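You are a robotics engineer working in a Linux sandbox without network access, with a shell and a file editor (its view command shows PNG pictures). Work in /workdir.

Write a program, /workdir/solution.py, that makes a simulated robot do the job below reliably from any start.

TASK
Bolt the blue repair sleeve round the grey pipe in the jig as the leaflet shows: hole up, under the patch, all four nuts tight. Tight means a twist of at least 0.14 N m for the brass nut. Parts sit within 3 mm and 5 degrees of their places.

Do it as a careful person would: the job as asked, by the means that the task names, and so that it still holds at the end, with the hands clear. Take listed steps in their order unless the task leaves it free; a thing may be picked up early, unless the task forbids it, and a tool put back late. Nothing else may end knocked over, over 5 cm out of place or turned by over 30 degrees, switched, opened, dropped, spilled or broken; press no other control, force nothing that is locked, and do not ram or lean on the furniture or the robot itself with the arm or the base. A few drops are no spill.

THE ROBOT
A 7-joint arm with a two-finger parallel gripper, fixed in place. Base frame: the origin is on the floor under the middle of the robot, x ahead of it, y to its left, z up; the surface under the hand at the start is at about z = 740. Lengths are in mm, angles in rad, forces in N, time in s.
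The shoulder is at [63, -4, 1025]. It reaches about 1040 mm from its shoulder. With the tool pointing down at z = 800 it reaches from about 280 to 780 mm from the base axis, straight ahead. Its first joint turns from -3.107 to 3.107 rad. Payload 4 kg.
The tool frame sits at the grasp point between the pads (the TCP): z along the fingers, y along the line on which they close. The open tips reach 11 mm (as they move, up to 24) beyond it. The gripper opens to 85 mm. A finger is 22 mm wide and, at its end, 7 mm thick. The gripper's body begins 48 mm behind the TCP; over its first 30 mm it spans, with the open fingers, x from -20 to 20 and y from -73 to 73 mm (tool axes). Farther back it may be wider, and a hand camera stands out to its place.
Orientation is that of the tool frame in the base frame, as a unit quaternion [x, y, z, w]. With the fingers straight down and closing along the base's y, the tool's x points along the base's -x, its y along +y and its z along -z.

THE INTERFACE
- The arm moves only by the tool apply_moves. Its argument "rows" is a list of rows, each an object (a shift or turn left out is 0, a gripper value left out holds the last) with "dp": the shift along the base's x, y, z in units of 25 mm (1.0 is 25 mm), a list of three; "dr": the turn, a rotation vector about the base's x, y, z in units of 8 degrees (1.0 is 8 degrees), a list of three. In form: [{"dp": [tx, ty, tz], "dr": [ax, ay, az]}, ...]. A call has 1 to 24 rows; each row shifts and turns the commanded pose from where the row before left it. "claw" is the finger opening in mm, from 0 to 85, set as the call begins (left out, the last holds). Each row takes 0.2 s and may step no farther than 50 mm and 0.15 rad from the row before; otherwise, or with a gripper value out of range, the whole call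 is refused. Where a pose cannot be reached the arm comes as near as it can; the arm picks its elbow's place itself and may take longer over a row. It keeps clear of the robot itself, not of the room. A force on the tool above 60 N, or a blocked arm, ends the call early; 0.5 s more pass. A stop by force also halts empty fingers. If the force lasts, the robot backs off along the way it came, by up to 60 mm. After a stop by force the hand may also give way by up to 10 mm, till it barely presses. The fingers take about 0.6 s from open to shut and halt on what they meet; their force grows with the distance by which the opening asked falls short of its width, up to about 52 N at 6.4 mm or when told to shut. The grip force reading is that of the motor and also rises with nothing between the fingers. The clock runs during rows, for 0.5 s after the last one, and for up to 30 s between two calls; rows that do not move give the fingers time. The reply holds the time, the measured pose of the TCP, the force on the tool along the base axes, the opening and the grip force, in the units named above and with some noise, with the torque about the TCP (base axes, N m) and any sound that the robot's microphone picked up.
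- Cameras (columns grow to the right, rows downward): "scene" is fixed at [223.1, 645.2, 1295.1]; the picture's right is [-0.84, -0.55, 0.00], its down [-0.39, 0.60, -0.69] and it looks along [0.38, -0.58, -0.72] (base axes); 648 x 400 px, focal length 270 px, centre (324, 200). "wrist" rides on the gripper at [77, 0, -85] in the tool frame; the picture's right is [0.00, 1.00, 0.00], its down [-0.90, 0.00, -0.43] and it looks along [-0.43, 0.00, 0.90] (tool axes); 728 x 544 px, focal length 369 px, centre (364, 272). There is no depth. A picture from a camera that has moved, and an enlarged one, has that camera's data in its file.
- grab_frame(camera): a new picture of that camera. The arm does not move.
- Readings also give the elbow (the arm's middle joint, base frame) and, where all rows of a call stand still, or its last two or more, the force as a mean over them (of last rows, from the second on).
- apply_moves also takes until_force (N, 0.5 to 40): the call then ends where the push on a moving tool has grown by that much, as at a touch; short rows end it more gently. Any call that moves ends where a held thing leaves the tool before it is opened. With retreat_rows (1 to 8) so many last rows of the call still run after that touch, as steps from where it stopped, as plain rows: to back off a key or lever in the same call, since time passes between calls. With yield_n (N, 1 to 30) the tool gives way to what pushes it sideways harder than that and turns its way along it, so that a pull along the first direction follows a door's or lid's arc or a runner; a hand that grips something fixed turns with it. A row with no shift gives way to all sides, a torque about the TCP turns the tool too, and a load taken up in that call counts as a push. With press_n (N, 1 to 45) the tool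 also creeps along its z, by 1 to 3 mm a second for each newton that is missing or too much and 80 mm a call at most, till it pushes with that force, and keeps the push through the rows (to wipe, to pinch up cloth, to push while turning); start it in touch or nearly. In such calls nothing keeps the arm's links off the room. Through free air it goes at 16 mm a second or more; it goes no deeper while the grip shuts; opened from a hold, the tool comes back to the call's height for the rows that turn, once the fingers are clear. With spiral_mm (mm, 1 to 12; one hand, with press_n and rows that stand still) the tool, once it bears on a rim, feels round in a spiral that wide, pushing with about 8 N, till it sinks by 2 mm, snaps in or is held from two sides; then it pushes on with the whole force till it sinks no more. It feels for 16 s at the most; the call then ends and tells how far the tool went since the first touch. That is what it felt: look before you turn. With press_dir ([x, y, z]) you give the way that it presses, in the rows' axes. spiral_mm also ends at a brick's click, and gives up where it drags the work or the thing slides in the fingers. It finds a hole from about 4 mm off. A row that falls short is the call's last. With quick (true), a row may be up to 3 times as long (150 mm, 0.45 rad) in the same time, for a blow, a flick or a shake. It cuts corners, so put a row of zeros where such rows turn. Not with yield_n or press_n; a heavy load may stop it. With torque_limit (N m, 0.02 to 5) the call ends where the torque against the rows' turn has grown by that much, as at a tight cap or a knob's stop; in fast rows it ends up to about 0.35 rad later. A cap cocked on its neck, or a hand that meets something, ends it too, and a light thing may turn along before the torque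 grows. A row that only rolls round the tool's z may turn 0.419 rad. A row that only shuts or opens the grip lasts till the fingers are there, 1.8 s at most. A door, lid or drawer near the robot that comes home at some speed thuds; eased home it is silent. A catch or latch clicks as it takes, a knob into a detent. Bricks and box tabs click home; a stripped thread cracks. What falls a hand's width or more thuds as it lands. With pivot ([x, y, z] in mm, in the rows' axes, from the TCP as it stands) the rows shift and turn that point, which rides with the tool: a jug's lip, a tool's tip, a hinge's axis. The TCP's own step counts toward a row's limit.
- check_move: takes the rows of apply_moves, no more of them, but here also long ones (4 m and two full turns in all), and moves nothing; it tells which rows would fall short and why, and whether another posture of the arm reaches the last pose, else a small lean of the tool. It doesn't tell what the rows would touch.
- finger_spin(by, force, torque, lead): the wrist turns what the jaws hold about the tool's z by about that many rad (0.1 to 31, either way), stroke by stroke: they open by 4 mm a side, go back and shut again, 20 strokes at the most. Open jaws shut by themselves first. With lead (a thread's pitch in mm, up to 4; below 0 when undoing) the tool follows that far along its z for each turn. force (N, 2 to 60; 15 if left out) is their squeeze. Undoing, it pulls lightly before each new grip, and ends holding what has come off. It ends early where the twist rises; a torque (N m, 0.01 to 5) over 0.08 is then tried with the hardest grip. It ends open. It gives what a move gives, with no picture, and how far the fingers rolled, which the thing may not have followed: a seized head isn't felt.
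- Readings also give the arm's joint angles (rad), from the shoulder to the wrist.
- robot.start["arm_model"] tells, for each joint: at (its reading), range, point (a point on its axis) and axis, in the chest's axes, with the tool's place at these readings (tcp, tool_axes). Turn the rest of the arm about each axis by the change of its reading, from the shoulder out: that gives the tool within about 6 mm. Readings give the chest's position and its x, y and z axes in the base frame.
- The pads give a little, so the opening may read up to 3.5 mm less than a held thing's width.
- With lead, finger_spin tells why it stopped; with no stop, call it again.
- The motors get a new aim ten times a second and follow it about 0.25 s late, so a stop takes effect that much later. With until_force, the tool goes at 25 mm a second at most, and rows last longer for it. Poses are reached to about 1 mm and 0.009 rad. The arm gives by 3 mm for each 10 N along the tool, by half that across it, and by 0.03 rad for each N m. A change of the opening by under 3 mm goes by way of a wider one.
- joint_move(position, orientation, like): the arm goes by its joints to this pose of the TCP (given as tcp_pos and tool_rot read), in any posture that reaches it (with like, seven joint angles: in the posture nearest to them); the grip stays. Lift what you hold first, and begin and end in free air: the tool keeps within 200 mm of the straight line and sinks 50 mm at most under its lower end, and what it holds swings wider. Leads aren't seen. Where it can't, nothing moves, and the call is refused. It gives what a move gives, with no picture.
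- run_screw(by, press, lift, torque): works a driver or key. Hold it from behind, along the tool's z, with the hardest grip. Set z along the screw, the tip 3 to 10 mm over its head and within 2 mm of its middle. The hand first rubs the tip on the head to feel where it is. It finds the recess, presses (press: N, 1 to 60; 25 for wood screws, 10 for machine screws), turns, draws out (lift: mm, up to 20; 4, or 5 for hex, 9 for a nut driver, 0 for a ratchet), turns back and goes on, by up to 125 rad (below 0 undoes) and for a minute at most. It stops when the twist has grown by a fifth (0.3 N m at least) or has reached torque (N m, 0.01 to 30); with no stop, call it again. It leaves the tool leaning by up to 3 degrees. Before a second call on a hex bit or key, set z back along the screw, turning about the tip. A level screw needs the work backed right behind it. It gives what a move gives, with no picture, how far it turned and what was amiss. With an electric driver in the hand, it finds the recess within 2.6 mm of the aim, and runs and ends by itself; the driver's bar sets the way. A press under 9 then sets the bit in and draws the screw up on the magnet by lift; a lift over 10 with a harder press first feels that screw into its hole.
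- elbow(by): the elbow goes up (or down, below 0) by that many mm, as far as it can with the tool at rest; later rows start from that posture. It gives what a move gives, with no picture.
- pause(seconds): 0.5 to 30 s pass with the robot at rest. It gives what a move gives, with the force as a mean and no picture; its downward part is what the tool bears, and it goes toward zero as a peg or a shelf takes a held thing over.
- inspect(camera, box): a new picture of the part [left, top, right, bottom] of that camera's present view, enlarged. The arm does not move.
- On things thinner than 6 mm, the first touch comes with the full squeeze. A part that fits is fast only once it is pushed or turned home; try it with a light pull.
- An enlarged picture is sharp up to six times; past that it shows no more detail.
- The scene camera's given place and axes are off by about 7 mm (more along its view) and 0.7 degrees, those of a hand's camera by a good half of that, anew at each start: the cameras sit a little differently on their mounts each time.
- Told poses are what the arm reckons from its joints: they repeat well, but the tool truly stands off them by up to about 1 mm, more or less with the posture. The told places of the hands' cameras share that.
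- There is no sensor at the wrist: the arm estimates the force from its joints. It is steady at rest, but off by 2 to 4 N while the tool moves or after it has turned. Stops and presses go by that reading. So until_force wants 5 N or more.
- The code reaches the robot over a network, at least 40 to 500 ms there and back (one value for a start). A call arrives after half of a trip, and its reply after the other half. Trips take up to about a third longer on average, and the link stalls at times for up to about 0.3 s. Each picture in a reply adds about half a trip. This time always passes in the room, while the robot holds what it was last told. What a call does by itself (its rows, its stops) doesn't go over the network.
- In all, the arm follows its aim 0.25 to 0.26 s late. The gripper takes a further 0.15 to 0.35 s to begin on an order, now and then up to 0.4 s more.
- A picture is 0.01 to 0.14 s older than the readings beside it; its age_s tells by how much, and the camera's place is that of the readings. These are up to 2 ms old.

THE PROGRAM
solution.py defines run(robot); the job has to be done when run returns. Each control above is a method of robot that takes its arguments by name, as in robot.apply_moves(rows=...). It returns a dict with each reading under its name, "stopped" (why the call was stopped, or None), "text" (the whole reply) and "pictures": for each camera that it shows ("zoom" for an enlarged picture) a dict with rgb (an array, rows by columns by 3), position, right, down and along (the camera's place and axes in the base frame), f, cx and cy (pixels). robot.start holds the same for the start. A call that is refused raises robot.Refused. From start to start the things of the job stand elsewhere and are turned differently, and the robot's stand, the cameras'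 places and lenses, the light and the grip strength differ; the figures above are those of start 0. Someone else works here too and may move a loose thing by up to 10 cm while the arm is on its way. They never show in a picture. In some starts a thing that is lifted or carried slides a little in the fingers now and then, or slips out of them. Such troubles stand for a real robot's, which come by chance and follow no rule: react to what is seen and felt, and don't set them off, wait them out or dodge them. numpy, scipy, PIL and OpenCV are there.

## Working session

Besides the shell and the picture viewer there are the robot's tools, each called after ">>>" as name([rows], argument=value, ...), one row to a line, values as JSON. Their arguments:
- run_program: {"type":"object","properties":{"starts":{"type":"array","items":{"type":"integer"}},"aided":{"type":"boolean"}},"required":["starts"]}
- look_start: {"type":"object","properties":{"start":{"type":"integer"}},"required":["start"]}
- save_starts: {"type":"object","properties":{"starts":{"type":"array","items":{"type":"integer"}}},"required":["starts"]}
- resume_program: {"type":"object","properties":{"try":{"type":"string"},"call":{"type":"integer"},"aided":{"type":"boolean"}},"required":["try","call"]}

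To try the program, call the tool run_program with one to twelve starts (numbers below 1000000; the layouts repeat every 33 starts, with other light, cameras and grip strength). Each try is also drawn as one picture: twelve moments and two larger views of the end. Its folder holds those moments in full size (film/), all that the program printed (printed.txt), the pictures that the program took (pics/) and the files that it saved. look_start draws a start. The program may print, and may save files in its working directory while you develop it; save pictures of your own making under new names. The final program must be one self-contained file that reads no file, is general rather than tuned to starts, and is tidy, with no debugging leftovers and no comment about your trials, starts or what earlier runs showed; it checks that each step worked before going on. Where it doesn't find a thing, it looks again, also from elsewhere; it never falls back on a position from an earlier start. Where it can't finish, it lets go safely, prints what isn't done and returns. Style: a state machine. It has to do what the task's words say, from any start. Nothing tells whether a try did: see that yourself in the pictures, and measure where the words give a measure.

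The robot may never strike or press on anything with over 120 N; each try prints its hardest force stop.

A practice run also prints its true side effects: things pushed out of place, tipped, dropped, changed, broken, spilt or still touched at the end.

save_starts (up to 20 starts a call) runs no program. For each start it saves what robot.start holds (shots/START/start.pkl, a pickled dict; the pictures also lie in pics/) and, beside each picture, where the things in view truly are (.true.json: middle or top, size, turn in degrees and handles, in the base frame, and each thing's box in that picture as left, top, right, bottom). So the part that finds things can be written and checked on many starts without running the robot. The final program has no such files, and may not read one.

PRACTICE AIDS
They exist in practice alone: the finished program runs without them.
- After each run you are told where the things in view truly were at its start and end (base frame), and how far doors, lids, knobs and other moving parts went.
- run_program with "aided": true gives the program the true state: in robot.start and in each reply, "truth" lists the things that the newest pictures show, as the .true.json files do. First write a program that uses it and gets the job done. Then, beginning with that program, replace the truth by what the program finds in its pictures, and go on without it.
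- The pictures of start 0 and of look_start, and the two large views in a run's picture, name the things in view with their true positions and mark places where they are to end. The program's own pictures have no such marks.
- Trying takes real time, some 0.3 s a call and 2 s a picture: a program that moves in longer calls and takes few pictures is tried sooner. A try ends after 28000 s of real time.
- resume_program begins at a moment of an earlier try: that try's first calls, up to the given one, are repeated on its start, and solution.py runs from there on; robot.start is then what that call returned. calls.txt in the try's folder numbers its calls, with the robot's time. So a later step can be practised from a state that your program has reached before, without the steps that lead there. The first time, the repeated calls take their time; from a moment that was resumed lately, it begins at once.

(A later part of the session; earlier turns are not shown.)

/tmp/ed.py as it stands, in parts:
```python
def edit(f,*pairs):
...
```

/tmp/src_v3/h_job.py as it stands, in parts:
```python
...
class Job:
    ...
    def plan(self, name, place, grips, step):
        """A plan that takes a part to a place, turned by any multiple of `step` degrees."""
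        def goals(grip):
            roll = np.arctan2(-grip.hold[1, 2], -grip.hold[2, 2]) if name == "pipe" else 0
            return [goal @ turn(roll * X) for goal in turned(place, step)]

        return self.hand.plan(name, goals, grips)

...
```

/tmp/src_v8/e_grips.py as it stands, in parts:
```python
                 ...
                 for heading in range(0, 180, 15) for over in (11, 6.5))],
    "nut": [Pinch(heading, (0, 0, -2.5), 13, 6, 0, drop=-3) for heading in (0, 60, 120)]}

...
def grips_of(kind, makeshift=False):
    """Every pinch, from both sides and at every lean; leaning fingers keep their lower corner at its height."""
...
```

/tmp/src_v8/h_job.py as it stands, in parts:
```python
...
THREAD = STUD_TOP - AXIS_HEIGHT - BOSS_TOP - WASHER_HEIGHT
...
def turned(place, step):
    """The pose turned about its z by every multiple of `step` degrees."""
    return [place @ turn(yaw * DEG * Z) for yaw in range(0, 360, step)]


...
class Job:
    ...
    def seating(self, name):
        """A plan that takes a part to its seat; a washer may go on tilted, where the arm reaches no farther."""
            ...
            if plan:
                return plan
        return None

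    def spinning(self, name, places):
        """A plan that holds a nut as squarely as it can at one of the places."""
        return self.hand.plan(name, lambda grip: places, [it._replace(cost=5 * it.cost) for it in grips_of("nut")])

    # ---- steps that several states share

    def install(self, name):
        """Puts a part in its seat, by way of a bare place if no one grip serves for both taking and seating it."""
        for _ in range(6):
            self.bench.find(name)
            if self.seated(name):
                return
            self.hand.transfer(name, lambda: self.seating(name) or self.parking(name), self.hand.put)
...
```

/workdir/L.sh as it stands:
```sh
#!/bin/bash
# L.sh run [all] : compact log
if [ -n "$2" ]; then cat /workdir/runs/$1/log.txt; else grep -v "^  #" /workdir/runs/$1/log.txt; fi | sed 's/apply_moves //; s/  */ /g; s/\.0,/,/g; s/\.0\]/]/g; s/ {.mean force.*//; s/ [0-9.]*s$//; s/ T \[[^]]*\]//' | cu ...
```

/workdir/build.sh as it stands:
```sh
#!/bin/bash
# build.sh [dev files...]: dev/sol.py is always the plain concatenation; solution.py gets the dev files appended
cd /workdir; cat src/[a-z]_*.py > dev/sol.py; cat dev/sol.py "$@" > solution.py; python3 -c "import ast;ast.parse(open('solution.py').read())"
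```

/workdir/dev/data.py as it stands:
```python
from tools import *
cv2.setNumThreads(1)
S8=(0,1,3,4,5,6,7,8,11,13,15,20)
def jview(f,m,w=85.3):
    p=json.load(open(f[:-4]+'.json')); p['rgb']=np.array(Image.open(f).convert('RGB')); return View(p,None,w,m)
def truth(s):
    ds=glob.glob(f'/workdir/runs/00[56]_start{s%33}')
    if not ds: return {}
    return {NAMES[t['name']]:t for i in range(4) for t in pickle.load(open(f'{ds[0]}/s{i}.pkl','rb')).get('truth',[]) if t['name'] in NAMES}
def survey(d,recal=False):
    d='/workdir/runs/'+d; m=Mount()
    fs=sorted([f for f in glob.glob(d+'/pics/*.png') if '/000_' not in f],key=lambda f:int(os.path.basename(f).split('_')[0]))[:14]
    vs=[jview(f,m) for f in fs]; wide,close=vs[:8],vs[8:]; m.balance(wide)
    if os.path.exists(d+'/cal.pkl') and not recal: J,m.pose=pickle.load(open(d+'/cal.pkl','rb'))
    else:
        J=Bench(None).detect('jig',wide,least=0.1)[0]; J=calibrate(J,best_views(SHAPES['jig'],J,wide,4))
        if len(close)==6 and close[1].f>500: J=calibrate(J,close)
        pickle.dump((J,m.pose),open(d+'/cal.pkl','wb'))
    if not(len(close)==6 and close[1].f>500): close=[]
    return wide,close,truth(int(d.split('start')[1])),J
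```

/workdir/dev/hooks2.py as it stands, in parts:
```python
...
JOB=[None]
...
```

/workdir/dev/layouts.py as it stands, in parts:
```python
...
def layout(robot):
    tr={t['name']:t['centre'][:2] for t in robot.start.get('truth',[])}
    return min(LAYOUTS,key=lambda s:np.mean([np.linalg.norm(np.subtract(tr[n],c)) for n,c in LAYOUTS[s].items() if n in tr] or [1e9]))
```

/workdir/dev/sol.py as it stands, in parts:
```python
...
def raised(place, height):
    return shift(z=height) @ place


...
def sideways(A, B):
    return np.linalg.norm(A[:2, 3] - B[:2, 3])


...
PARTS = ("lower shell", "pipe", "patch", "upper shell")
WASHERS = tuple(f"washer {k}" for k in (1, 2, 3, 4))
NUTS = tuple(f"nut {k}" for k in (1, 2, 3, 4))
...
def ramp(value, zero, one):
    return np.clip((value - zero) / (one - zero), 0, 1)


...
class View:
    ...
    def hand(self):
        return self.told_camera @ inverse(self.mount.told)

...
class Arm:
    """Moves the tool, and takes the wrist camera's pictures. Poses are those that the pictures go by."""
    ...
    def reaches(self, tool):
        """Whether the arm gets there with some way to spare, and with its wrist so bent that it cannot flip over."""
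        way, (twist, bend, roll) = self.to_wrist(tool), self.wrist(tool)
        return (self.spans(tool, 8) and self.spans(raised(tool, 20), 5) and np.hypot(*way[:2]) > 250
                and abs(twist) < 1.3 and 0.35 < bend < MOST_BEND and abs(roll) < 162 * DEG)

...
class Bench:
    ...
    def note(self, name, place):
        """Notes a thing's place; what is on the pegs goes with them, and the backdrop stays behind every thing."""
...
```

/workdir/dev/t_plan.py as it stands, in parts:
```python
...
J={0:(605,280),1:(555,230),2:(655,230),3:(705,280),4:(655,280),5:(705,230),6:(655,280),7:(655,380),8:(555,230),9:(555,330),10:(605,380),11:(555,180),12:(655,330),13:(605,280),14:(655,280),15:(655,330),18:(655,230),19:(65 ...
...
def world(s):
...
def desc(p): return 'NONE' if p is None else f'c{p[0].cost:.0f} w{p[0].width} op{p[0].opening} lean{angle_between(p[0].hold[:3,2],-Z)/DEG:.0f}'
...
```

```bash
cd /workdir && ls shots | head -30 | tr '\n' ' '; ls shots/0/pics; head -c 900 shots/0/pics/*scene*.true.json; echo; cat dev/t_plan.py; grep -n "^def upright" -A14 src/*.py
```

```text
0 1 10 11 12 13 14 15 16 17 18 19 2 20 3 4 5 6 7 8 9 000_scene.json
000_scene.png
000_scene.true.json
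000_wrist.json
000_wrist.png
000_wrist.true.json
{"time_s": 0.0, "things": [{"name": "studded lower shell", "centre": [441.0, 131.0, 766.0], "size": [60.0, 83.0, 52.0], "yaw": 142.0, "tilt": 0, "foot_top_z": [740.0, 792.0], "box": [343, 175, 378, 204]}, {"name": "holed grey pipe", "centre": [416.0, 507.0, 753.0], "size": [200.0, 27.0, 27.0], "yaw": 16.0, "tilt": 113, "foot_top_z": [736.0, 771.0], "box": [236, 284, 332, 328]}, {"name": "rubber patch", "centre": [408.0, 389.0, 748.0], "size": [56.0, 33.0, 15.0], "yaw": 34.0, "tilt": 0, "foot_top_z": [740.0, 755.0], "box": [307, 260, 332, 274]}, {"name": "arched upper shell", "centre": [585.0, 101.0, 750.0], "size": [60.0, 83.0, 21.0], "yaw": -78.0, "tilt": 0, "foot_top_z": [740.0, 761.0], "box": [308, 159, 339, 181]}, {"name": "thick washer", "centre": [516.0, 374.0, 767.0], "size": [19.0, 19.0, 3.0], "yaw": -82.0, "tilt": 0, "foot_top_z": [766.0, 769.0], "box": [282, 231, 290, 238]}, {"
from data import *
# offline planning on the true layouts
J={0:(605,280),1:(555,230),2:(655,230),3:(705,280),4:(655,280),5:(705,230),6:(655,280),7:(655,380),8:(555,230),9:(555,330),10:(605,380),11:(555,180),12:(655,330),13:(605,280),14:(655,280),15:(655,330),18:(655,230),19:(655,230),20:(705,230)}
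class R: Refused=KeyError
def world(s):
    r=R(); r.start=pickle.load(open(f'/workdir/shots/{s}/start.pkl','rb')); job=Job(r); b=job.bench
    th=truth(s)
    b.places['jig']=flat(*J[s],740,np.pi/2)
    for n,t in th.items():
        if n!='leaflet': b.places[n]=flat(*t['centre'][:2],max(753.4,t['centre'][2]) if n=='pipe' else 740+standing(n),t['yaw']*DEG)
    for w,n,x in zip(WASHERS,NUTS,PEGS): b.pegged[w]=flat(x,20,PEG_SHOULDER+1.5,np.pi/2); b.pegged[n]=flat(x,-20,PEG_SHOULDER+5,np.pi/2)
    b.note('peg board',b.places['peg board'])
    b.first_places={n:b.places[n] for n in PARTS}
    back=max(apply(place, shape.wire)[:, 0].max() for shape, place in b.others("wrench")); b.places['backdrop']=shift(max(J[s][0]+120,back+15),J[s][1],740)
    if s in S8:
        wide,close,tr,_=survey(f'008_start{s}'); b.chart=Chart(wide+close[::2],740,[place[:3, 3] for _, place in b.others("backdrop")], 60)
    job.arm.aim=pointing(1.5,place=(500,200,900))
    return job,b
def desc(p): return 'NONE' if p is None else f'c{p[0].cost:.0f} w{p[0].width} op{p[0].opening} lean{angle_between(p[0].hold[:3,2],-Z)/DEG:.0f}'
if __name__=='__main__':
  for s in map(int,sys.argv[1:]):
    job,b=world(s); out=f'{s}'
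    def show(n,f):
        global out
        t=time.time(); p=f(); t=time.time()-t
        if p is None or p[0].cost>0 or t>1.5 or n=='park': out+=f' | {n} {desc(p)} {t:.1f}s'
        return p
    if s in (8,13,20): p=show('park',lambda:job.parking('pipe')); b.note('pipe',p[1]); out+=f' at {p[1][:3,3]}'
    if s==18: b.note('pipe',b.places['pipe rest']@shift(20,0,REST_HEIGHT))
    for n in PARTS+WASHERS+NUTS:
        seat=job.seat(n); f=(lambda:job.spinning(n,turned(raised(seat,THREAD),15))) if n in NUTS else lambda:job.seating(n)
        p=show(n,f)
        if p is None and b.chart:
            p=show('park',lambda:job.parking(n))
            if p: b.note(n,p[1]); out+=f' at {p[1][:2,3]}'; show(n,f)
        b.pegged.pop(n,None); b.note(n,seat)
        if n=='pipe': 
            seat=min(turned(seat,180),key=lambda q:abs(job.arm.roll(job.arm.within_reach(q@pointing(0,place=(-53,0,75)))))); b.note(n,seat)
            for w in (-3*np.sign(seat[1,0]),3*np.sign(seat[1,0])): p=job.rolling(seat,w); out+=f' roll {angle_between(p[1][:3,2],Z)/DEG if p else 0:.0f}({desc(p)})'
    for n in NUTS: show('re-'+n,lambda:job.spinning(n,[b.places[n]]))
    show('true',lambda:job.rolling(b.places['pipe'],0.13)); print(out,flush=True)
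src/b_parts.py:189:def upright(name, place):
src/b_parts.py-190-    """Of the poses in which a thing looks the same, the one whose z points up most and whose x is most level.
src/b_parts.py-191-
src/b_parts.py-192-    The pictures do not show a slight tilt of a small part well, so that is taken away.
src/b_parts.py-193-    """
src/b_parts.py-194-    roll = np.arctan2(-place[2, 1], place[2, 2])
src/b_parts.py-195-    if name == "pipe" or name == "patch" and abs(roll) < 12 * DEG:
src/b_parts.py-196-        return place @ turn(roll * X)
src/b_parts.py-197-    step = {"washer": 15, "nut": 60}.get(kind_of(name))
src/b_parts.py-198-    if step is None:
src/b_parts.py-199-        return place
src/b_parts.py-200-    alike = [place @ turn(flip * X) @ turn(yaw * DEG * Z) for flip in (0, np.pi) for yaw in range(0, 180, step)]
src/b_parts.py-201-    place = max(alike, key=lambda T: T[2, 2] - abs(T[2, 0]))
src/b_parts.py-202-    tilt = min((swing(axis, Z) for axis in (place[:3, 2], place[:3, 1], -place[:3, 1])), key=np.linalg.norm)
src/b_parts.py-203-    return about(place[:3, 3], tilt) @ place if np.linalg.norm(tilt) < 10 * DEG else place
```

```bash
cd /workdir && cat dev/layouts.py dev/x5.py dev/s15.py | head -120; cat dev/ed.py
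```

```text
LAYOUTS={0: {'studded lower shell': [441, 131], 'holed grey pipe': [416, 507], 'arched upper shell': [585, 101], 'peg board': [504, 312]}, 1: {'studded lower shell': [396, 80], 'holed grey pipe': [455, 220], 'arched upper shell': [558, 60], 'peg board': [381, 240]}, 2: {'studded lower shell': [522, 57], 'holed grey pipe': [495, 439], 'arched upper shell': [650, 59], 'peg board': [517, 216]}, 3: {'studded lower shell': [599, 126], 'holed grey pipe': [577, 280], 'arched upper shell': [700, 98], 'peg board': [498, 297]}, 4: {'studded lower shell': [450, 76], 'holed grey pipe': [590, 627], 'arched upper shell': [582, 107], 'peg board': [518, 288]}, 5: {'studded lower shell': [597, 61], 'holed grey pipe': [495, 455], 'arched upper shell': [792, 282]}, 6: {'studded lower shell': [472, 133], 'holed grey pipe': [730, 343], 'arched upper shell': [616, 89], 'peg board': [497, 309]}, 7: {'studded lower shell': [564, 184], 'holed grey pipe': [523, 588], 'arched upper shell': [651, 157]}, 8: {'studded lower shell': [383, 75], 'holed grey pipe': [552, 240], 'arched upper shell': [517, 53], 'peg board': [397, 246]}, 9: {'studded lower shell': [385, 134], 'holed grey pipe': [662, 466], 'arched upper shell': [532, 138], 'peg board': [414, 330]}, 10: {'studded lower shell': [429, 186], 'holed grey pipe': [537, 671], 'arched upper shell': [545, 205]}, 11: {'studded lower shell': [396, 1], 'holed grey pipe': [504, 405], 'arched upper shell': [539, -9], 'peg board': [444, 171]}, 12: {'studded lower shell': [534, 130], 'holed grey pipe': [516, 480], 'arched upper shell': [646, 141]}, 13: {'studded lower shell': [426, 104], 'holed grey pipe': [592, 337], 'arched upper shell': [560, 97], 'peg board': [416, 370]}, 14: {'studded lower shell': [524, 92], 'holed grey pipe': [595, 431],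 'arched upper shell': [633, 72]}, 15: {'studded lower shell': [453, 116], 'holed grey pipe': [751, 312], 'arched upper shell': [560, 126]}, 16: {'studded lower shell': [495, 145], 'holed grey pipe': [512, 514], 'arched upper shell': [641, 123], 'peg board': [486, 311]}, 17: {'studded lower shell': [417, 32], 'holed grey pipe': [463, 518], 'arched upper shell': [561, 67], 'peg board': [403, 225]}, 18: {'studded lower shell': [508, 44], 'holed grey pipe': [686, 299], 'arched upper shell': [627, 11], 'peg board': [495, 232]}, 19: {'studded lower shell': [533, 86], 'holed grey pipe': [621, 497], 'arched upper shell': [647, 43]}, 20: {'studded lower shell': [546, 36], 'holed grey pipe': [710, 229], 'arched upper shell': [683, 51], 'peg board': [531, 318]}}
def layout(robot):
    tr={t['name']:t['centre'][:2] for t in robot.start.get('truth',[])}
    return min(LAYOUTS,key=lambda s:np.mean([np.linalg.norm(np.subtract(tr[n],c)) for n,c in LAYOUTS[s].items() if n in tr] or [1e9]))

# dev: scenarios
exec(SCEN)
_fly=Arm.fly
def fly(s,poses,**o):
    poses=list(poses); j=JOB[0]; d=DROPS.get(layout(s.robot),{}).get(j.bench.held)
    if d and len(poses)>2:
        f=d.pop(0)
        if f is not None:
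            P=np.array([p[:2,3] for p in poses]); L=np.linalg.norm(P-P[0],axis=1)
            k=max(1,int(np.searchsorted(L,f*L[-1]))); 
            mid=poses[k].copy(); mid[:2,3]=P[0]+f*(P[-1]-P[0])
            _fly(s,poses[:k]+[mid]); log('INJECT drop',j.bench.held,f,s.tool[:3,3])
            _fly(s,poses[k:],claw=min(j.hand.grip.width+6,85.)); s.claw(j.hand.grip.width-8); return
    _fly(s,poses,**o)
Arm.fly=fly
_fin=Job.finish
def finish(s):
    _fin(s)
    for k in range(2):
        v=s.arm.look(); log('FINAL',[(t['name'][-5:],t['tilt']) for t in v.truth if t['name'] in('holed grey pipe','rubber patch','arched upper shell','studded lower shell')])
        if k<1: s.arm.call('pause',seconds=20)
Job.finish=finish
SKIP=set()
_seated=Job.seated
Job.seated=lambda s,n: n in SKIP or _seated(s,n)
_inst=Job.install
Job.install=lambda s,n: None if n in SKIP else _inst(s,n)
_gu=Job.give_up
def give_up(s):
    _gu(s); n=s.at_work()
    if n and n not in PARTS:
        log('SKIP',n); SKIP.add(n); SKIP.add('nut '+n[-1]); s.untried[:]=[u for u in s.untried if u not in SKIP]; return s.washers
Job.give_up=give_up
_rake=Hand.rake
def rake(s,name):
    log('RAKE',name,ps(s.bench.places[name]),'#%d'%s.arm.robot.n); return _rake(s,name)
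Hand.rake=rake
_ws=Job.washers
def washers(s):
    f=FALSE.get(layout(s.arm.robot),{}).pop('peg board',None)
    if f is not None: s.bench.note('peg board',shift(*f)@s.bench.places['peg board']); log('INJECT false peg board')
    return _ws(s)
Job.washers=washers
_ls=Job.lower_shell
def lower_shell(s):
    for n in PARTS:
        f=FALSE.get(layout(s.arm.robot),{}).pop(n,None)
        if f is not None: s.bench.places[n]=shift(*f)@s.bench.places[n]; log('INJECT false',n)
    return _ls(s)
Job.lower_shell=lower_shell
_take=Hand.take
def take(s,name):
    f=OFFC.get(layout(s.arm.robot),{}).pop(name,None)
    if f is not None: log('INJECT off-centre',name,f); s.arm.move(s.arm.aim@shift(*f)); s.bench.places[name]=shift(*s.arm.aim[:3,:3]@np.array(f,float))@s.bench.places[name]
    return _take(s,name)
Hand.take=take

SCEN='''
DROPS={}
for L in range(21):
    rng=np.random.default_rng(1800+L); DROPS[L]={n:[float(np.clip(rng.uniform(-.1,1.15),0.001,.999))] for n in PARTS}
FALSE={};OFFC={}
def hole_up(s): return s.patch
Job.hole_up=hole_up
def screw(s,name,tq):
    s.start_nut(name); r=s.arm.call("finger_spin", by=5, force=20, lead=PITCH, torque=tq); s.hand.let_go(); v=s.arm.look()
    log('STARTED',name,tru(name,s.seat(name))); SKIP.add(name); s.untried.remove(name)
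Job.screw=screw
def true_up(s): s.bench.view(s.bench.places['jig'][:3,3]-40*X,0,350)
Job.true_up=true_up
'''
def edit(f,*pairs):
    p='/workdir/src/'+f; s=open(p).read()
    for a,b in zip(pairs[::2],pairs[1::2]):
        if isinstance(a,tuple):
            i=s.index(a[0]); j=s.index(a[1],i) if a[1] else len(s); s=s[:i]+b+s[j:]
        else:
            assert s.count(a)==1,(s.count(a),a); s=s.replace(a,b)
    open(p,'w').write(s)
```

```bash
cd /workdir/dev && python3 - <<'E'
from ed import edit
edit('e_grips.py','(0, 0, -2.5), 13, 6, 0, drop=-3)','(0, 0, -2.5), 13, 12, 0, drop=-3)')
edit('h_job.py',('    def spinning(','    # ---- steps that'),'''    def spinning(self, name, places):
        """A plan that holds a nut squarely at one of the places, or aslant if the arm reaches them in no other way."""
        grips = [grip._replace(cost=5 * grip.cost) for grip in grips_of("nut")]
        square = [grip for grip in grips if grip.hold[2, 2] < -0.99]
        in_reach = any(self.arm.reaches(place @ grip.hold) for place, grip in product(places, square))
        return self.hand.plan(name, lambda grip: places, square if in_reach else grips)

''')
E
cat > s16.py <<'E'

SCEN='''
DROPS={};FALSE={};OFFC={}
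_spans=Arm.spans
def spans(s,tool,spare=9.0):
    if not hasattr(s,'lay'): s.lay=layout(s.robot)
    j=JOB[0].bench.places.get('jig') if JOB else None
    extra={7:25,3:38}.get(s.lay,0)
    if j is not None and extra and JOB[0].bench.chart is not None: spare+=extra*(1-ramp(sideways(tool,j),70,130))
    return _spans(s,tool,spare)
Arm.spans=spans
'''
E
cd .. && ./build.sh dev/hooks.py dev/layouts.py dev/s16.py dev/x5.py dev/hooks2.py && grep -n "JOB" dev/hooks*.py | head; export OMP_NUM_THREADS=1 OPENBLAS_NUM_THREADS=1; cd dev; timeout 500 python3 - <<'E'
import t_plan,sys
from t_plan import *
for s,j in ((3,(705,330)),(7,(705,380)),(3,(755,230))):
    J[s]=j; job,b=world(s); out=f'{s} {j}'
    for n in PARTS+WASHERS+NUTS:
        seat=job.seat(n); t=time.time()
        p=job.spinning(n,turned(raised(seat,THREAD),15)) if n in NUTS else job.seating(n)
        out+=f' | {n} {desc(p)} {time.time()-t:.1f}'
        b.pegged.pop(n,None); b.note(n,seat)
    for n in NUTS: out+=' | re '+desc(job.spinning(n,[b.places[n]]))
    print(out)
E
```

```text
dev/hooks2.py:4:JOB=[None]
dev/hooks2.py:18:    c=[t for t in (JOB[0].arm.robot.truth if truth is None else truth) if TN.get(t['name'])==kind_of(name)]
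dev/hooks2.py:21:def _init(o,t,s,r): JOB[0]=s
dev/hooks2.py:84:    _run2(robot); j=JOB[0]; _snap(j,'end'); log('END',j.left(),'cpu',round(time.process_time()),'MB',resource.getrusage(0).ru_maxrss//1024)
3 (705, 330) | lower shell c4 w59.6 op67.6 lean2 0.1 | pipe c1 w26.8 op34.8 lean0 1.7 | patch c61 w32 op36.5 lean20 0.2 | upper shell c4 w76.3 op84.3 lean2 0.1 | washer 1 c0 w18.7 op26.7 lean0 0.1 | washer 2 c12 w18.7 op26.7 lean6 1.5 | washer 3 c0 w18.7 op26.7 lean0 0.1 | washer 4 c18 w18.7 op26.7 lean9 2.4 | nut 1 c0 w13 op21 lean0 0.0 | nut 2 c60 w13 op21 lean6 0.5 | nut 3 c0 w13 op21 lean0 0.0 | nut 4 c90 w13 op21 lean9 0.8 | re c0 w13 op21 lean0 | re c60 w13 op21 lean6 | re c0 w13 op21 lean0 | re c90 w13 op21 lean9
7 (705, 380) | lower shell c7 w59.6 op67.6 lean0 0.1 | pipe c6 w26.8 op34.8 lean0 0.8 | patch c12 w56 op64 lean6 0.1 | upper shell c10 w60 op68 lean0 0.1 | washer 1 c8 w18.7 op26.7 lean4 0.8 | washer 2 c18 w18.7 op26.7 lean9 2.4 | washer 3 c0 w18.7 op26.7 lean0 0.1 | washer 4 c20 w18.7 op26.7 lean0 2.8 | nut 1 c40 w13 op21 lean4 0.2 | nut 2 c90 w13 op21 lean9 0.7 | nut 3 c0 w13 op21 lean0 0.0 | nut 4 c120 w13 op21 lean12 1.0 | re c40 w13 op21 lean4 | re c90 w13 op21 lean9 | re c0 w13 op21 lean0 | re c120 w13 op21 lean12
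3 (755, 230) | lower shell c4 w59.6 op67.6 lean2 0.1 | pipe c1 w26.8 op34.8 lean0 0.8 | patch c61 w32 op36.5 lean20 0.3 | upper shell c10 w60 op68 lean0 0.1 | washer 1 c0 w18.7 op26.7 lean0 0.1 | washer 2 c18 w18.7 op26.7 lean9 2.3 | washer 3 c0 w18.7 op26.7 lean0 0.1 | washer 4 c18 w18.7 op26.7 lean9 2.3 | nut 1 c0 w13 op21 lean0 0.0 | nut 2 c90 w13 op21 lean9 0.8 | nut 3 c0 w13 op21 lean0 0.0 | nut 4 c90 w13 op21 lean9 0.7 | re c0 w13 op21 lean0 | re c90 w13 op21 lean9 | re c0 w13 op21 lean0 | re c90 w13 op21 lean9
```

>>> run_program(starts=[298,299,300,301,303,304,306,307,309,311], aided=true)

```text
start 298: the program ran to its end; ended at 1363 s after 393 calls; force stops 0; side effects: none; picture: runs/019_start298/film.png
truly, at the start (base frame, mm): studded lower shell middle [396.0, 80.0, 766.0], turned -40.0 degrees; holed grey pipe middle [455.0, 220.0, 753.0], turned 87.0 degrees; rubber patch middle [371.0, 385.0, 748.0], turned -68.0 degrees; arched upper shell middle [558.0, 60.0, 750.0], turned -180.0 degrees; thick washer middle [421.0, 288.0, 767.0], turned -112.0 degrees; thick washer middle [407.0, 251.0, 767.0], turned -112.0 degrees; thick washer middle [392.0, 214.0, 767.0], turned -112.0 degrees; thick washer middle [377.0, 177.0, 767.0], turned -112.0 degrees; brass nut middle [384.0, 303.0, 771.0], turned -112.0 degrees; brass nut middle [369.0, 266.0, 771.0], turned -112.0 degrees; brass nut middle [355.0, 229.0, 771.0], turned -112.0 degrees; brass nut middle [340.0, 192.0, 771.0], turned -112.0 degrees; tee socket wrench middle [656.0, 80.0, 808.0], turned -74.0 degrees; wrench block middle [656.0, 80.0, 760.0], turned -74.0 degrees; peg board middle [381.0, 240.0, 755.0], turned -112.0 degrees; sleeve leaflet middle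 [842.0, 312.0, 873.0], turned -85.0 degrees
truly, at the end (base frame, mm): studded lower shell middle [555.0, 230.0, 776.0], turned -90.0 degrees; holed grey pipe middle [555.0, 230.0, 772.0], turned 90.0 degrees; arched upper shell middle [555.0, 231.0, 782.0], turned -90.0 degrees; thick washer middle [525.0, 213.0, 793.0], turned -130.0 degrees; thick washer middle [585.0, 248.0, 793.0], turned -114.0 degrees; thick washer middle [525.0, 247.0, 793.0], turned -111.0 degrees; thick washer middle [585.0, 213.0, 793.0], turned -118.0 degrees; brass nut middle [525.0, 214.0, 800.0], turned 18.0 degrees; brass nut middle [586.0, 247.0, 800.0], turned 34.0 degrees; brass nut middle [525.0, 248.0, 800.0], turned 36.0 degrees; brass nut middle [586.0, 213.0, 800.0], turned 36.0 degrees; tee socket wrench middle [656.0, 80.0, 808.0], turned -74.0 degrees; peg board middle [381.0, 240.0, 755.0], turned -112.0 degrees; wrench block middle [656.0, 80.0, 760.0], turned -74.0 degrees; pipe rest middle [560.0, 430.0, 752.0], turned 0.0 degrees; sleeve leaflet middle [842.0, 312.0, 873.0], turned -85.0 degrees
The sleeve is bolted on.

start 299: the program ran to its end; ended at 1424 s after 461 calls; force stops 0; side effects: none; picture: runs/019_start299/film.png
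truly, at the start (base frame, mm): studded lower shell middle [522.0, 57.0, 766.0], turned -116.0 degrees; holed grey pipe middle [495.0, 439.0, 757.0], turned -114.0 degrees; rubber patch middle [422.0, 370.0, 748.0], turned -111.0 degrees; arched upper shell middle [650.0, 59.0, 750.0], turned -88.0 degrees; tee socket wrench middle [742.0, 21.0, 808.0], turned -94.0 degrees
truly, at the end (base frame, mm): studded lower shell middle [655.0, 231.0, 776.0], turned -90.0 degrees; holed grey pipe middle [655.0, 229.0, 772.0], turned -90.0 degrees; arched upper shell middle [655.0, 231.0, 782.0], turned -90.0 degrees; thick washer middle [685.0, 247.0, 793.0], turned -115.0 degrees; thick washer middle [625.0, 214.0, 793.0], turned -109.0 degrees; thick washer middle [685.0, 214.0, 793.0], turned -102.0 degrees; thick washer middle [625.0, 248.0, 793.0], turned -97.0 degrees; brass nut middle [685.0, 247.0, 800.0], turned 34.0 degrees; brass nut middle [624.0, 214.0, 800.0], turned 35.0 degrees; brass nut middle [685.0, 213.0, 800.0], turned 52.0 degrees; brass nut middle [624.0, 248.0, 800.0], turned 51.0 degrees; peg board middle [517.0, 216.0, 755.0], turned -106.0 degrees; tee socket wrench middle [742.0, 21.0, 808.0], turned -94.0 degrees; pipe rest middle [636.0, 431.0, 752.0], turned 1.0 degrees; sleeve leaflet middle [922.0, 254.0, 873.0], turned -93.0 degrees; wrench block middle [742.0, 21.0, 760.0], turned -94.0 degrees
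lower_shell: the arm stopped (stopped in row 7: the held thing left the tool; the commanded pose is now the measured one)
The sleeve is bolted on.

start 300: the program ran to its end; ended at 1938 s after 592 calls; force stops 0; side effects: none; picture: runs/019_start300/film.png
truly, at the start (base frame, mm): studded lower shell middle [599.0, 126.0, 766.0], turned 160.0 degrees; holed grey pipe middle [577.0, 280.0, 753.0], turned 103.0 degrees; rubber patch middle [805.0, 343.0, 748.0], turned -145.0 degrees; arched upper shell middle [700.0, 98.0, 750.0], turned -170.0 degrees; thick washer middle [518.0, 357.0, 767.0], turned -90.0 degrees; thick washer middle [518.0, 317.0, 767.0], turned -90.0 degrees; thick washer middle [518.0, 277.0, 767.0], turned -90.0 degrees; thick washer middle [518.0, 237.0, 767.0], turned -90.0 degrees; brass nut middle [478.0, 357.0, 771.0], turned -90.0 degrees; brass nut middle [478.0, 317.0, 771.0], turned -90.0 degrees; brass nut middle [478.0, 277.0, 771.0], turned -90.0 degrees; brass nut middle [478.0, 237.0, 771.0], turned -90.0 degrees; peg board middle [498.0, 297.0, 755.0], turned -90.0 degrees; purple drip tube middle [562.0, 564.0, 744.0]
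truly, at the end (base frame, mm): studded lower shell middle [705.0, 280.0, 776.0], turned 90.0 degrees; holed grey pipe middle [705.0, 278.0, 772.0], turned 90.0 degrees; rubber patch middle [706.0, 279.0, 780.0], turned -90.0 degrees; arched upper shell middle [705.0, 281.0, 782.0], turned -89.0 degrees; thick washer middle [735.0, 298.0, 793.0], turned -126.0 degrees; thick washer middle [675.0, 264.0, 793.0], turned -98.0 degrees; thick washer middle [736.0, 264.0, 793.0], turned 135.0 degrees; thick washer middle [674.0, 297.0, 793.0], turned -89.0 degrees; brass nut middle [736.0, 298.0, 800.0], turned -66.0 degrees; brass nut middle [675.0, 263.0, 800.0], turned 49.0 degrees; brass nut middle [736.0, 264.0, 800.0], turned -5.0 degrees; brass nut middle [675.0, 297.0, 800.0], turned 66.0 degrees; peg board middle [498.0, 297.0, 755.0], turned -90.0 degrees; tee socket wrench middle [824.0, 76.0, 808.0], turned -74.0 degrees; pipe rest middle [710.0, 480.0, 752.0], turned 0.0 degrees; wrench block middle [824.0, 76.0, 760.0], turned -74.0 degrees
washers: the fingers met something on their way to the washer 4
nuts: the nut 4 binds above its washer
nuts: the nut 4 binds above its washer
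nuts: the nut 4 binds above its washer
nuts: the nut 4 binds above its washer
nuts: the nut 4 binds above its washer
nuts: the nut 4 binds above its washer
nuts: the nut 4 is not on its stud
nuts: the nut 4 is not on its stud
nuts: the nut 4 binds above its washer
nuts: the nut 4 is not on its stud
recover: the arm stopped (stopped in row 3: the held thing left the tool; the commanded pose is now the measured one)
tighten: the nut 4 is not on its stud
Not done: tightening the nut 4
The sleeve is bolted on.

start 301: the program ran to its end; ended at 1339 s after 347 calls; force stops 0; side effects: none; picture: runs/019_start301/film.png
truly, at the start (base frame, mm): studded lower shell middle [450.0, 76.0, 766.0], turned 16.0 degrees; holed grey pipe middle [590.0, 627.0, 756.0], turned -12.0 degrees; rubber patch middle [760.0, 305.0, 748.0], turned 34.0 degrees; arched upper shell middle [582.0, 107.0, 750.0], turned -50.0 degrees; thick washer middle [537.0, 348.0, 767.0], turned -89.0 degrees; thick washer middle [538.0, 308.0, 767.0], turned -89.0 degrees; thick washer middle [539.0, 268.0, 767.0], turned -89.0 degrees; thick washer middle [539.0, 228.0, 767.0], turned -89.0 degrees; brass nut middle [497.0, 347.0, 771.0], turned -89.0 degrees; brass nut middle [498.0, 307.0, 771.0], turned -89.0 degrees; brass nut middle [499.0, 267.0, 771.0], turned -89.0 degrees; brass nut middle [499.0, 227.0, 771.0], turned -89.0 degrees; peg board middle [518.0, 288.0, 755.0], turned -89.0 degrees; tee socket wrench middle [722.0, 83.0, 808.0], turned -118.0 degrees; pipe rest middle [639.0, 517.0, 752.0], turned -24.0 degrees; purple plug middle [619.0, 592.0, 747.0], turned -114.0 degrees
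truly, at the end (base frame, mm): studded lower shell middle [654.0, 280.0, 776.0], turned 90.0 degrees; holed grey pipe middle [655.0, 280.0, 772.0], turned -90.0 degrees; arched upper shell middle [655.0, 281.0, 782.0], turned -89.0 degrees; thick washer middle [685.0, 297.0, 793.0], turned -111.0 degrees; thick washer middle [624.0, 263.0, 793.0], turned -84.0 degrees; thick washer middle [685.0, 264.0, 793.0], turned -95.0 degrees; thick washer middle [624.0, 297.0, 793.0], turned -89.0 degrees; brass nut middle [685.0, 298.0, 800.0], turned 50.0 degrees; brass nut middle [624.0, 263.0, 800.0], turned 50.0 degrees; brass nut middle [685.0, 264.0, 800.0], turned 52.0 degrees; brass nut middle [624.0, 297.0, 800.0], turned 66.0 degrees; peg board middle [518.0, 287.0, 755.0], turned -89.0 degrees; tee socket wrench middle [722.0, 83.0, 808.0], turned -118.0 degrees; wrench block middle [722.0, 83.0, 760.0], turned -118.0 degrees; sleeve leaflet middle [930.0, 267.0, 873.0], turned -90.0 degrees; pipe rest middle [639.0, 517.0, 752.0], turned -24.0 degrees
The sleeve is bolted on.

start 303: the program ran to its end; ended at 1310 s after 350 calls; force stops 0; side effects: none; picture: runs/019_start303/film.png
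truly, at the start (base frame, mm): studded lower shell middle [472.0, 133.0, 766.0], turned -123.0 degrees; holed grey pipe middle [730.0, 343.0, 753.0], turned -78.0 degrees; rubber patch middle [499.0, 457.0, 748.0], turned 77.0 degrees; arched upper shell middle [616.0, 90.0, 750.0], turned 49.0 degrees; thick washer middle [498.0, 373.0, 767.0], turned -72.0 degrees; thick washer middle [510.0, 335.0, 767.0], turned -72.0 degrees; thick washer middle [522.0, 297.0, 767.0], turned -72.0 degrees; thick washer middle [534.0, 258.0, 767.0], turned -72.0 degrees; brass nut middle [460.0, 361.0, 771.0], turned -72.0 degrees; brass nut middle [472.0, 323.0, 771.0], turned -72.0 degrees; brass nut middle [484.0, 284.0, 771.0], turned -72.0 degrees; brass nut middle [496.0, 246.0, 771.0], turned -72.0 degrees; peg board middle [497.0, 310.0, 755.0], turned -72.0 degrees
truly, at the end (base frame, mm): studded lower shell middle [655.0, 280.0, 776.0], turned -90.0 degrees; holed grey pipe middle [655.0, 279.0, 772.0], turned -90.0 degrees; rubber patch middle [655.0, 279.0, 780.0], turned 90.0 degrees; arched upper shell middle [655.0, 280.0, 782.0], turned 90.0 degrees; thick washer middle [686.0, 297.0, 793.0], turned -84.0 degrees; thick washer middle [625.0, 263.0, 793.0], turned -82.0 degrees; thick washer middle [685.0, 264.0, 793.0], turned -80.0 degrees; thick washer middle [625.0, 297.0, 793.0], turned -69.0 degrees; brass nut middle [686.0, 297.0, 800.0], turned 66.0 degrees; brass nut middle [625.0, 263.0, 800.0], turned 64.0 degrees; brass nut middle [686.0, 263.0, 800.0], turned 66.0 degrees; brass nut middle [625.0, 297.0, 800.0], turned 83.0 degrees; tee socket wrench middle [751.0, 143.0, 808.0], turned -77.0 degrees; peg board middle [497.0, 309.0, 755.0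], turned -72.0 degrees; wrench block middle [751.0, 143.0, 760.0], turned -77.0 degrees; pipe rest middle [660.0, 480.0, 752.0], turned 0.0 degrees
The sleeve is bolted on.

start 304: the program ran to its end; ended at 1485 s after 372 calls; force stops 0; side effects: none; picture: runs/019_start304/film.png
truly, at the start (base frame, mm): studded lower shell middle [564.0, 184.0, 766.0], turned 1.0 degrees; holed grey pipe middle [523.0, 588.0, 768.0], turned -144.0 degrees; rubber patch middle [485.0, 555.0, 748.0], turned -90.0 degrees; arched upper shell middle [651.0, 157.0, 750.0], turned 164.0 degrees; thick washer middle [515.0, 440.0, 767.0], turned -90.0 degrees; thick washer middle [515.0, 400.0, 767.0], turned -90.0 degrees; thick washer middle [515.0, 360.0, 767.0], turned -90.0 degrees; thick washer middle [515.0, 320.0, 767.0], turned -90.0 degrees; brass nut middle [475.0, 440.0, 771.0], turned -90.0 degrees; tee socket wrench middle [745.0, 185.0, 808.0], turned -90.0 degrees; wrench block middle [745.0, 185.0, 760.0], turned -90.0 degrees
truly, at the end (base frame, mm): studded lower shell middle [656.0, 380.0, 776.0], turned -90.0 degrees; holed grey pipe middle [655.0, 378.0, 772.0], turned -90.0 degrees; rubber patch middle [656.0, 380.0, 781.0], turned -90.0 degrees; arched upper shell middle [655.0, 380.0, 782.0], turned -89.0 degrees; thick washer middle [625.0, 363.0, 793.0], turned -97.0 degrees; thick washer middle [686.0, 397.0, 793.0], turned -115.0 degrees; thick washer middle [626.0, 397.0, 793.0], turned -85.0 degrees; thick washer middle [686.0, 363.0, 793.0], turned -11.0 degrees; brass nut middle [625.0, 363.0, 800.0], turned 49.0 degrees; brass nut middle [686.0, 397.0, 800.0], turned 53.0 degrees; brass nut middle [625.0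, 397.0, 800.0], turned 66.0 degrees; brass nut middle [686.0, 363.0, 800.0], turned 81.0 degrees; peg board middle [495.0, 380.0, 755.0], turned -90.0 degrees; tee socket wrench middle [745.0, 185.0, 808.0], turned -90.0 degrees; pipe rest middle [660.0, 580.0, 752.0], turned 0.0 degrees; sleeve leaflet middle [904.0, 380.0, 873.0], turned -90.0 degrees
nuts: the nut 3 is not on its stud
The sleeve is bolted on.

start 306: the program ran to its end; ended at 1247 s after 359 calls; force stops 0; side effects: none; picture: runs/019_start306/film.png
truly, at the start (base frame, mm): studded lower shell middle [385.0, 134.0, 766.0], turned -150.0 degrees; holed grey pipe middle [662.0, 466.0, 753.0], turned -103.0 degrees; rubber patch middle [378.0, 511.0, 748.0], turned -81.0 degrees; arched upper shell middle [532.0, 138.0, 750.0], turned -77.0 degrees; thick washer middle [460.0, 373.0, 767.0], turned -117.0 degrees; thick washer middle [442.0, 338.0, 767.0], turned -117.0 degrees; thick washer middle [423.0, 303.0, 767.0], turned -117.0 degrees; thick washer middle [405.0, 267.0, 767.0], turned -117.0 degrees; brass nut middle [424.0, 392.0, 771.0], turned -117.0 degrees; brass nut middle [406.0, 356.0, 771.0], turned -117.0 degrees; brass nut middle [388.0, 321.0, 771.0], turned -117.0 degrees; brass nut middle [369.0, 285.0, 771.0], turned -117.0 degrees; peg board middle [415.0, 329.0, 755.0], turned -117.0 degrees; purple drip tube middle [412.0, 614.0, 744.0]; purple plug middle [511.0, 590.0, 747.0], turned -90.0 degrees
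truly, at the end (base frame, mm): studded lower shell middle [555.0, 330.0, 776.0], turned -90.0 degrees; holed grey pipe middle [555.0, 330.0, 772.0], turned -90.0 degrees; arched upper shell middle [555.0, 330.0, 782.0], turned -90.0 degrees; thick washer middle [585.0, 347.0, 793.0], turned -125.0 degrees; thick washer middle [525.0, 313.0, 793.0], turned -122.0 degrees; thick washer middle [586.0, 313.0, 793.0], turned -126.0 degrees; thick washer middle [525.0, 347.0, 793.0], turned -112.0 degrees; brass nut middle [586.0, 347.0, 800.0], turned 18.0 degrees; brass nut middle [525.0, 313.0, 800.0], turned 19.0 degrees; brass nut middle [586.0, 313.0, 800.0], turned 21.0 degrees; brass nut middle [525.0, 347.0, 800.0], turned 36.0 degrees; tee socket wrench middle [647.0, 177.0, 808.0], turned -70.0 degrees; peg board middle [415.0, 329.0, 755.0], turned -117.0 degrees; wrench block middle [647.0, 177.0, 760.0], turned -70.0 degrees; pipe rest middle [568.0, 527.0, 752.0], turned 6.0 degrees; sleeve leaflet middle [833.0, 323.0, 873.0], turned -87.0 degrees
The sleeve is bolted on.

start 307: the program ran to its end; ended at 1399 s after 434 calls; force stops 0; side effects: none; picture: runs/019_start307/film.png
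truly, at the start (base frame, mm): studded lower shell middle [429.0, 186.0, 766.0], turned 22.0 degrees; holed grey pipe middle [537.0, 671.0, 756.0], turned -4.0 degrees; rubber patch middle [498.0, 506.0, 748.0], turned -29.0 degrees; arched upper shell middle [545.0, 205.0, 750.0], turned 43.0 degrees; thick washer middle [520.0, 414.0, 767.0], turned -97.0 degrees; thick washer middle [516.0, 374.0, 767.0], turned -97.0 degrees; thick washer middle [511.0, 334.0, 767.0], turned -97.0 degrees; thick washer middle [507.0, 295.0, 767.0], turned -97.0 degrees; brass nut middle [481.0, 418.0, 771.0], turned -97.0 degrees; brass nut middle [476.0, 379.0, 771.0], turned -97.0 degrees; brass nut middle [471.0, 339.0, 771.0], turned -97.0 degrees; brass nut middle [467.0, 299.0, 771.0], turned -97.0 degrees; tee socket wrench middle [692.0, 241.0, 808.0], turned -78.0 degrees; peg board middle [494.0, 357.0, 755.0], turned -97.0 degrees; wrench block middle [692.0, 241.0, 760.0], turned -78.0 degrees; pipe rest middle [610.0, 580.0, 752.0], turned 0.0 degrees
truly, at the end (base frame, mm): studded lower shell middle [605.0, 380.0, 776.0], turned 90.0 degrees; holed grey pipe middle [605.0, 380.0, 772.0], turned -90.0 degrees; arched upper shell middle [605.0, 380.0, 782.0], turned 90.0 degrees; thick washer middle [635.0, 397.0, 793.0], turned -91.0 degrees; thick washer middle [575.0, 363.0, 793.0], turned -68.0 degrees; thick washer middle [636.0, 364.0, 793.0], turned -90.0 degrees; thick washer middle [575.0, 397.0, 793.0], turned -90.0 degrees; brass nut middle [636.0, 397.0, 800.0], turned 50.0 degrees; brass nut middle [575.0, 363.0, 800.0], turned 50.0 degrees; brass nut middle [636.0, 363.0, 800.0], turned 50.0 degrees; brass nut middle [575.0, 397.0, 800.0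], turned 65.0 degrees; tee socket wrench middle [692.0, 241.0, 808.0], turned -78.0 degrees; peg board middle [494.0, 357.0, 755.0], turned -97.0 degrees; wrench block middle [692.0, 241.0, 760.0], turned -78.0 degrees; pipe rest middle [612.0, 581.0, 752.0], turned 0.0 degrees; sleeve leaflet middle [886.0, 445.0, 873.0], turned -93.0 degrees
pipe: the arm stopped (stopped in row 20: the held thing left the tool; the commanded pose is now the measured one)
The sleeve is bolted on.

start 309: the program ran to its end; ended at 1206 s after 342 calls; force stops 0; side effects: none; picture: runs/019_start309/film.png
truly, at the start (base frame, mm): studded lower shell middle [534.0, 130.0, 766.0], turned 1.0 degrees; holed grey pipe middle [516.0, 480.0, 753.0], turned 178.0 degrees; rubber patch middle [508.0, 544.0, 748.0], turned 72.0 degrees; arched upper shell middle [646.0, 141.0, 750.0], turned -91.0 degrees; thick washer middle [496.0, 373.0, 767.0], turned -96.0 degrees; thick washer middle [492.0, 333.0, 767.0], turned -96.0 degrees; thick washer middle [488.0, 293.0, 767.0], turned -96.0 degrees; thick washer middle [484.0, 254.0, 767.0], turned -96.0 degrees; brass nut middle [456.0, 377.0, 771.0], turned -96.0 degrees; brass nut middle [452.0, 337.0, 771.0], turned -96.0 degrees; brass nut middle [448.0, 297.0, 771.0], turned -96.0 degrees; brass nut middle [444.0, 258.0, 771.0], turned -96.0 degrees; peg board middle [470.0, 315.0, 755.0], turned -96.0 degrees
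truly, at the end (base frame, mm): studded lower shell middle [655.0, 330.0, 776.0], turned 90.0 degrees; holed grey pipe middle [655.0, 329.0, 772.0], turned 90.0 degrees; arched upper shell middle [654.0, 330.0, 782.0], turned -90.0 degrees; thick washer middle [686.0, 347.0, 793.0], turned -116.0 degrees; thick washer middle [624.0, 313.0, 793.0], turned -117.0 degrees; thick washer middle [685.0, 314.0, 793.0], turned -105.0 degrees; thick washer middle [624.0, 347.0, 793.0], turned -101.0 degrees; brass nut middle [685.0, 347.0, 800.0], turned 49.0 degrees; brass nut middle [624.0, 313.0, 800.0], turned 49.0 degrees; brass nut middle [685.0, 313.0, 800.0], turned 50.0 degrees; brass nut middle [624.0, 347.0, 800.0], turned 51.0 degrees; tee socket wrench middle [734.0, 121.0, 808.0], turned -90.0 degrees; sleeve leaflet middle [894.0, 321.0, 873.0], turned -93.0 degrees; peg board middle [470.0, 315.0, 755.0], turned -96.0 degrees; pipe rest middle [660.0, 530.0, 752.0], turned 0.0 degrees; wrench block middle [734.0, 121.0, 760.0], turned -90.0 degrees
The sleeve is bolted on.

start 311: the program ran to its end; ended at 1232 s after 348 calls; force stops 0; side effects: none; picture: runs/019_start311/film.png
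truly, at the start (base frame, mm): studded lower shell middle [524.0, 92.0, 766.0], turned -165.0 degrees; holed grey pipe middle [595.0, 431.0, 753.0], turned 171.0 degrees; rubber patch middle [432.0, 421.0, 748.0], turned 138.0 degrees; arched upper shell middle [633.0, 72.0, 750.0], turned -95.0 degrees; thick washer middle [560.0, 316.0, 767.0], turned -118.0 degrees; thick washer middle [542.0, 281.0, 767.0], turned -118.0 degrees; thick washer middle [523.0, 245.0, 767.0], turned -118.0 degrees; thick washer middle [505.0, 210.0, 767.0], turned -118.0 degrees; brass nut middle [525.0, 335.0, 771.0], turned -118.0 degrees; brass nut middle [506.0, 299.0, 771.0], turned -118.0 degrees; brass nut middle [488.0, 264.0, 771.0], turned -118.0 degrees; brass nut middle [469.0, 229.0, 771.0], turned -118.0 degrees; peg board middle [515.0, 272.0, 755.0], turned -118.0 degrees
truly, at the end (base frame, mm): studded lower shell middle [655.0, 280.0, 776.0], turned -90.0 degrees; holed grey pipe middle [655.0, 281.0, 772.0], turned 90.0 degrees; arched upper shell middle [656.0, 281.0, 782.0], turned -90.0 degrees; thick washer middle [685.0, 297.0, 793.0], turned -125.0 degrees; thick washer middle [625.0, 263.0, 793.0], turned -125.0 degrees; thick washer middle [686.0, 264.0, 793.0], turned -121.0 degrees; thick washer middle [625.0, 297.0, 793.0], turned -115.0 degrees; brass nut middle [686.0, 297.0, 800.0], turned 21.0 degrees; brass nut middle [625.0, 263.0, 800.0], turned 35.0 degrees; brass nut middle [686.0, 263.0, 800.0], turned 37.0 degrees; brass nut middle [625.0, 297.0, 800.0], turned 36.0 degrees; peg board middle [515.0, 272.0, 755.0], turned -118.0 degrees; tee socket wrench middle [740.0, 86.0, 808.0], turned -104.0 degrees; pipe rest middle [631.0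, 467.0, 752.0], turned -14.0 degrees; sleeve leaflet middle [914.0, 240.0, 873.0], turned -97.0 degrees; wrench block middle [740.0, 86.0, 760.0], turned -104.0 degrees
The sleeve is bolted on.
```

```bash
cd /workdir; ./build.sh; cat K.sh; grep -n "nut 3\|TROUBLE\|not on" runs/019_start304/log.txt | head -40 | cut -c1-220
```

```text
#!/bin/bash
# K.sh run from to : very compact log between two patterns
/workdir/L.sh $1 | sed -n "/$2/,/$3/p" | grep -v "^PLAN.*NONE\|^=====\|^STUD\|TEXT\|HOLD-FAIL.*\[\]" | sed 's/ off \[[^]]*\]//; s/ moved \[[^]]*\] \[[^]]*\]//; s/ hold \[[^]]*\]//; s/ goal.*//; s/ yaw [-0-9.]*//; s/washer /w/; s/nut /n/; s/\([0-9][0-9]\)\.[0-9]\b/\1/g; s/ z \[ *-*0\. *-*0\. -1\.\]//; s/truth/T/; s/tilt /t/g; s/True/+/; s/False/-/' | uniq | cut -c1-130
371:PLAN nut 3 0.6s hold [ 1.58  2.73 23.11] z [-0.08 -0.14 -0.99] w 13 op 21 cost 90 goal [687.2 396.3 807.3] yaw 165.0 tilt 0.0
374:CONFIRM nut 3 True 0.72 [476.0 399.4 770.7] yaw -60.1 tilt 0.0 off [-0.55 -0.06  0.11] truth [475.0, 400.0, 771.0] -90 tilt 0 d=1.1 #251 0.3s
375:PLAN nut 3 0.6s hold [ 1.58 -2.73 23.11] z [-0.08  0.14 -0.99] w 13 op 21 cost 90 goal [687.2 396.3 807.3] yaw -75.0 tilt 0.0
381:HOLD nut 3 [0.71 0.67] moved [-0.29 -0.1  -0.01] [-0.06  0.    1.03] [475.9 398.5 786.9] yaw -61.2 tilt 0.1 truth [475.0, 399.0, 787.0] -91 tilt 1 d=1.0 #256 0.4s
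386:HOLD nut 3 [0.64 0.63] moved [-0.01 -0.   -0.01] [-0.05 -0.    0.14] [687.6 397.4 827.9] yaw -75.3 tilt 1.4 truth [687.0, 398.0, 829.0] -105 tilt 2 d=0.9 #259 0.4s
390:HOLD nut 3 [0.63 0.63] moved [-0.32  0.02 -0.02] [-0.   -0.05 -0.7 ] [686.9 397.5 806.4] yaw -74.7 tilt 0.3 truth [686.0, 398.0, 807.0] -104 tilt 0 d=1.1 #262 0.4s
394:CONFIRM nut 3 True 0.66 [687.1 397.3 807.3] yaw -14.9 tilt 0.0 off [-0.08  0.96 -0.  ] truth [686.0, 398.0, 807.0] -105 tilt 0 d=1.3 #265 0.2s
395:PLAN nut 3 0.0s hold [-1.58 -2.73 23.11] z [ 0.08  0.14 -0.99] w 13 op 21 cost 90 goal [687.1 397.3 807.3] yaw -14.9 tilt 0.0
398:CONFIRM nut 3 True 0.67 [687.2 397.4 807.3] yaw -14.7 tilt 0.0 off [ 0.17  0.18 -0.  ] truth [686.0, 398.0, 807.0] -105 tilt 0 d=1.4 #267 0.3s
399:PLAN nut 3 0.0s hold [-1.58 -2.73 23.11] z [ 0.08  0.14 -0.99] w 13 op 21 cost 90 goal [687.2 397.4 807.3] yaw -14.7 tilt 0.0
405:CONFIRM nut 3 False 0.65 [686.5 396.8 803.8] yaw -13.9 tilt 0.0 off [ 0.5  -0.47 -1.52] truth [686.0, 397.0, 805.0] 16 tilt 0 d=0.6 #271 0.3s
406:TROUBLE the nut 3 is not on its stud
417:EXAMINE nut 3 True 0.59 [686.7 396.7 804.5] yaw 106.3 tilt 0.0 off [-0.57 -0.73 -2.76] truth [686.0, 397.0, 805.0] 16 tilt 0 d=0.7 #278 1.1s
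418:PLAN nut 3 0.0s hold [-1.58  2.73 23.11] z [ 0.08 -0.14 -0.99] w 13 op 21 cost 90 goal [686.7 396.7 804.5] yaw 106.3 tilt 0.0
421:CONFIRM nut 3 True 0.67 [686.6 396.7 804.6] yaw 105.9 tilt 0.0 off [-0.1   0.03  0.01] truth [686.0, 397.0, 805.0] 16 tilt 0 d=0.6 #280 0.3s
422:PLAN nut 3 0.0s hold [-1.58  2.73 23.11] z [ 0.08 -0.14 -0.99] w 13 op 21 cost 90 goal [686.6 396.7 804.6] yaw 105.9 tilt 0.0
428:CONFIRM nut 3 True 0.75 [686.7 396.5 801.9] yaw -41.0 tilt 0.0 off [ 1.25 -0.48  0.1 ] truth [685.0, 397.0, 802.0] -71 tilt 0 d=1.7 #284 0.3s
433:CONFIRM nut 3 True 0.76 [686.7 396.0 799.7] yaw 52.2 tilt 0.0 off [ 1.12 -0.43 -0.61] truth [686.0, 397.0, 800.0] 82 tilt 0 d=1.2 #287 0.3s
435:SCREWED nut 3 0.06
510:PLAN nut 3 0.0s hold [-3.16  0.   23.11] z [ 0.16 -0.   -0.99] w 13 op 21 cost 90 goal [686.7 396.0 799.7] yaw 52.2 tilt 0.0
513:CONFIRM nut 3 True 0.68 [686.2 397.5 799.7] yaw 53.0 tilt 0.0 off [-0.46  1.47  0.03] truth [685.0, 398.0, 800.0] 83 tilt 0 d=1.3 #333 0.3s
514:PLAN nut 3 0.0s hold [-3.16  0.   23.11] z [ 0.16 -0.   -0.99] w 13 op 21 cost 90 goal [686.2 397.5 799.7] yaw 53.0 tilt 0.0
520:CONFIRM nut 3 True 0.74 [686.7 396.4 799.5] yaw 22.6 tilt 0.0 off [ 0.19  0.32 -0.76] truth [686.0, 397.0, 800.0] 53 tilt 0 d=0.9 #337 0.3s
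522:SCREWED nut 3 0.25
```

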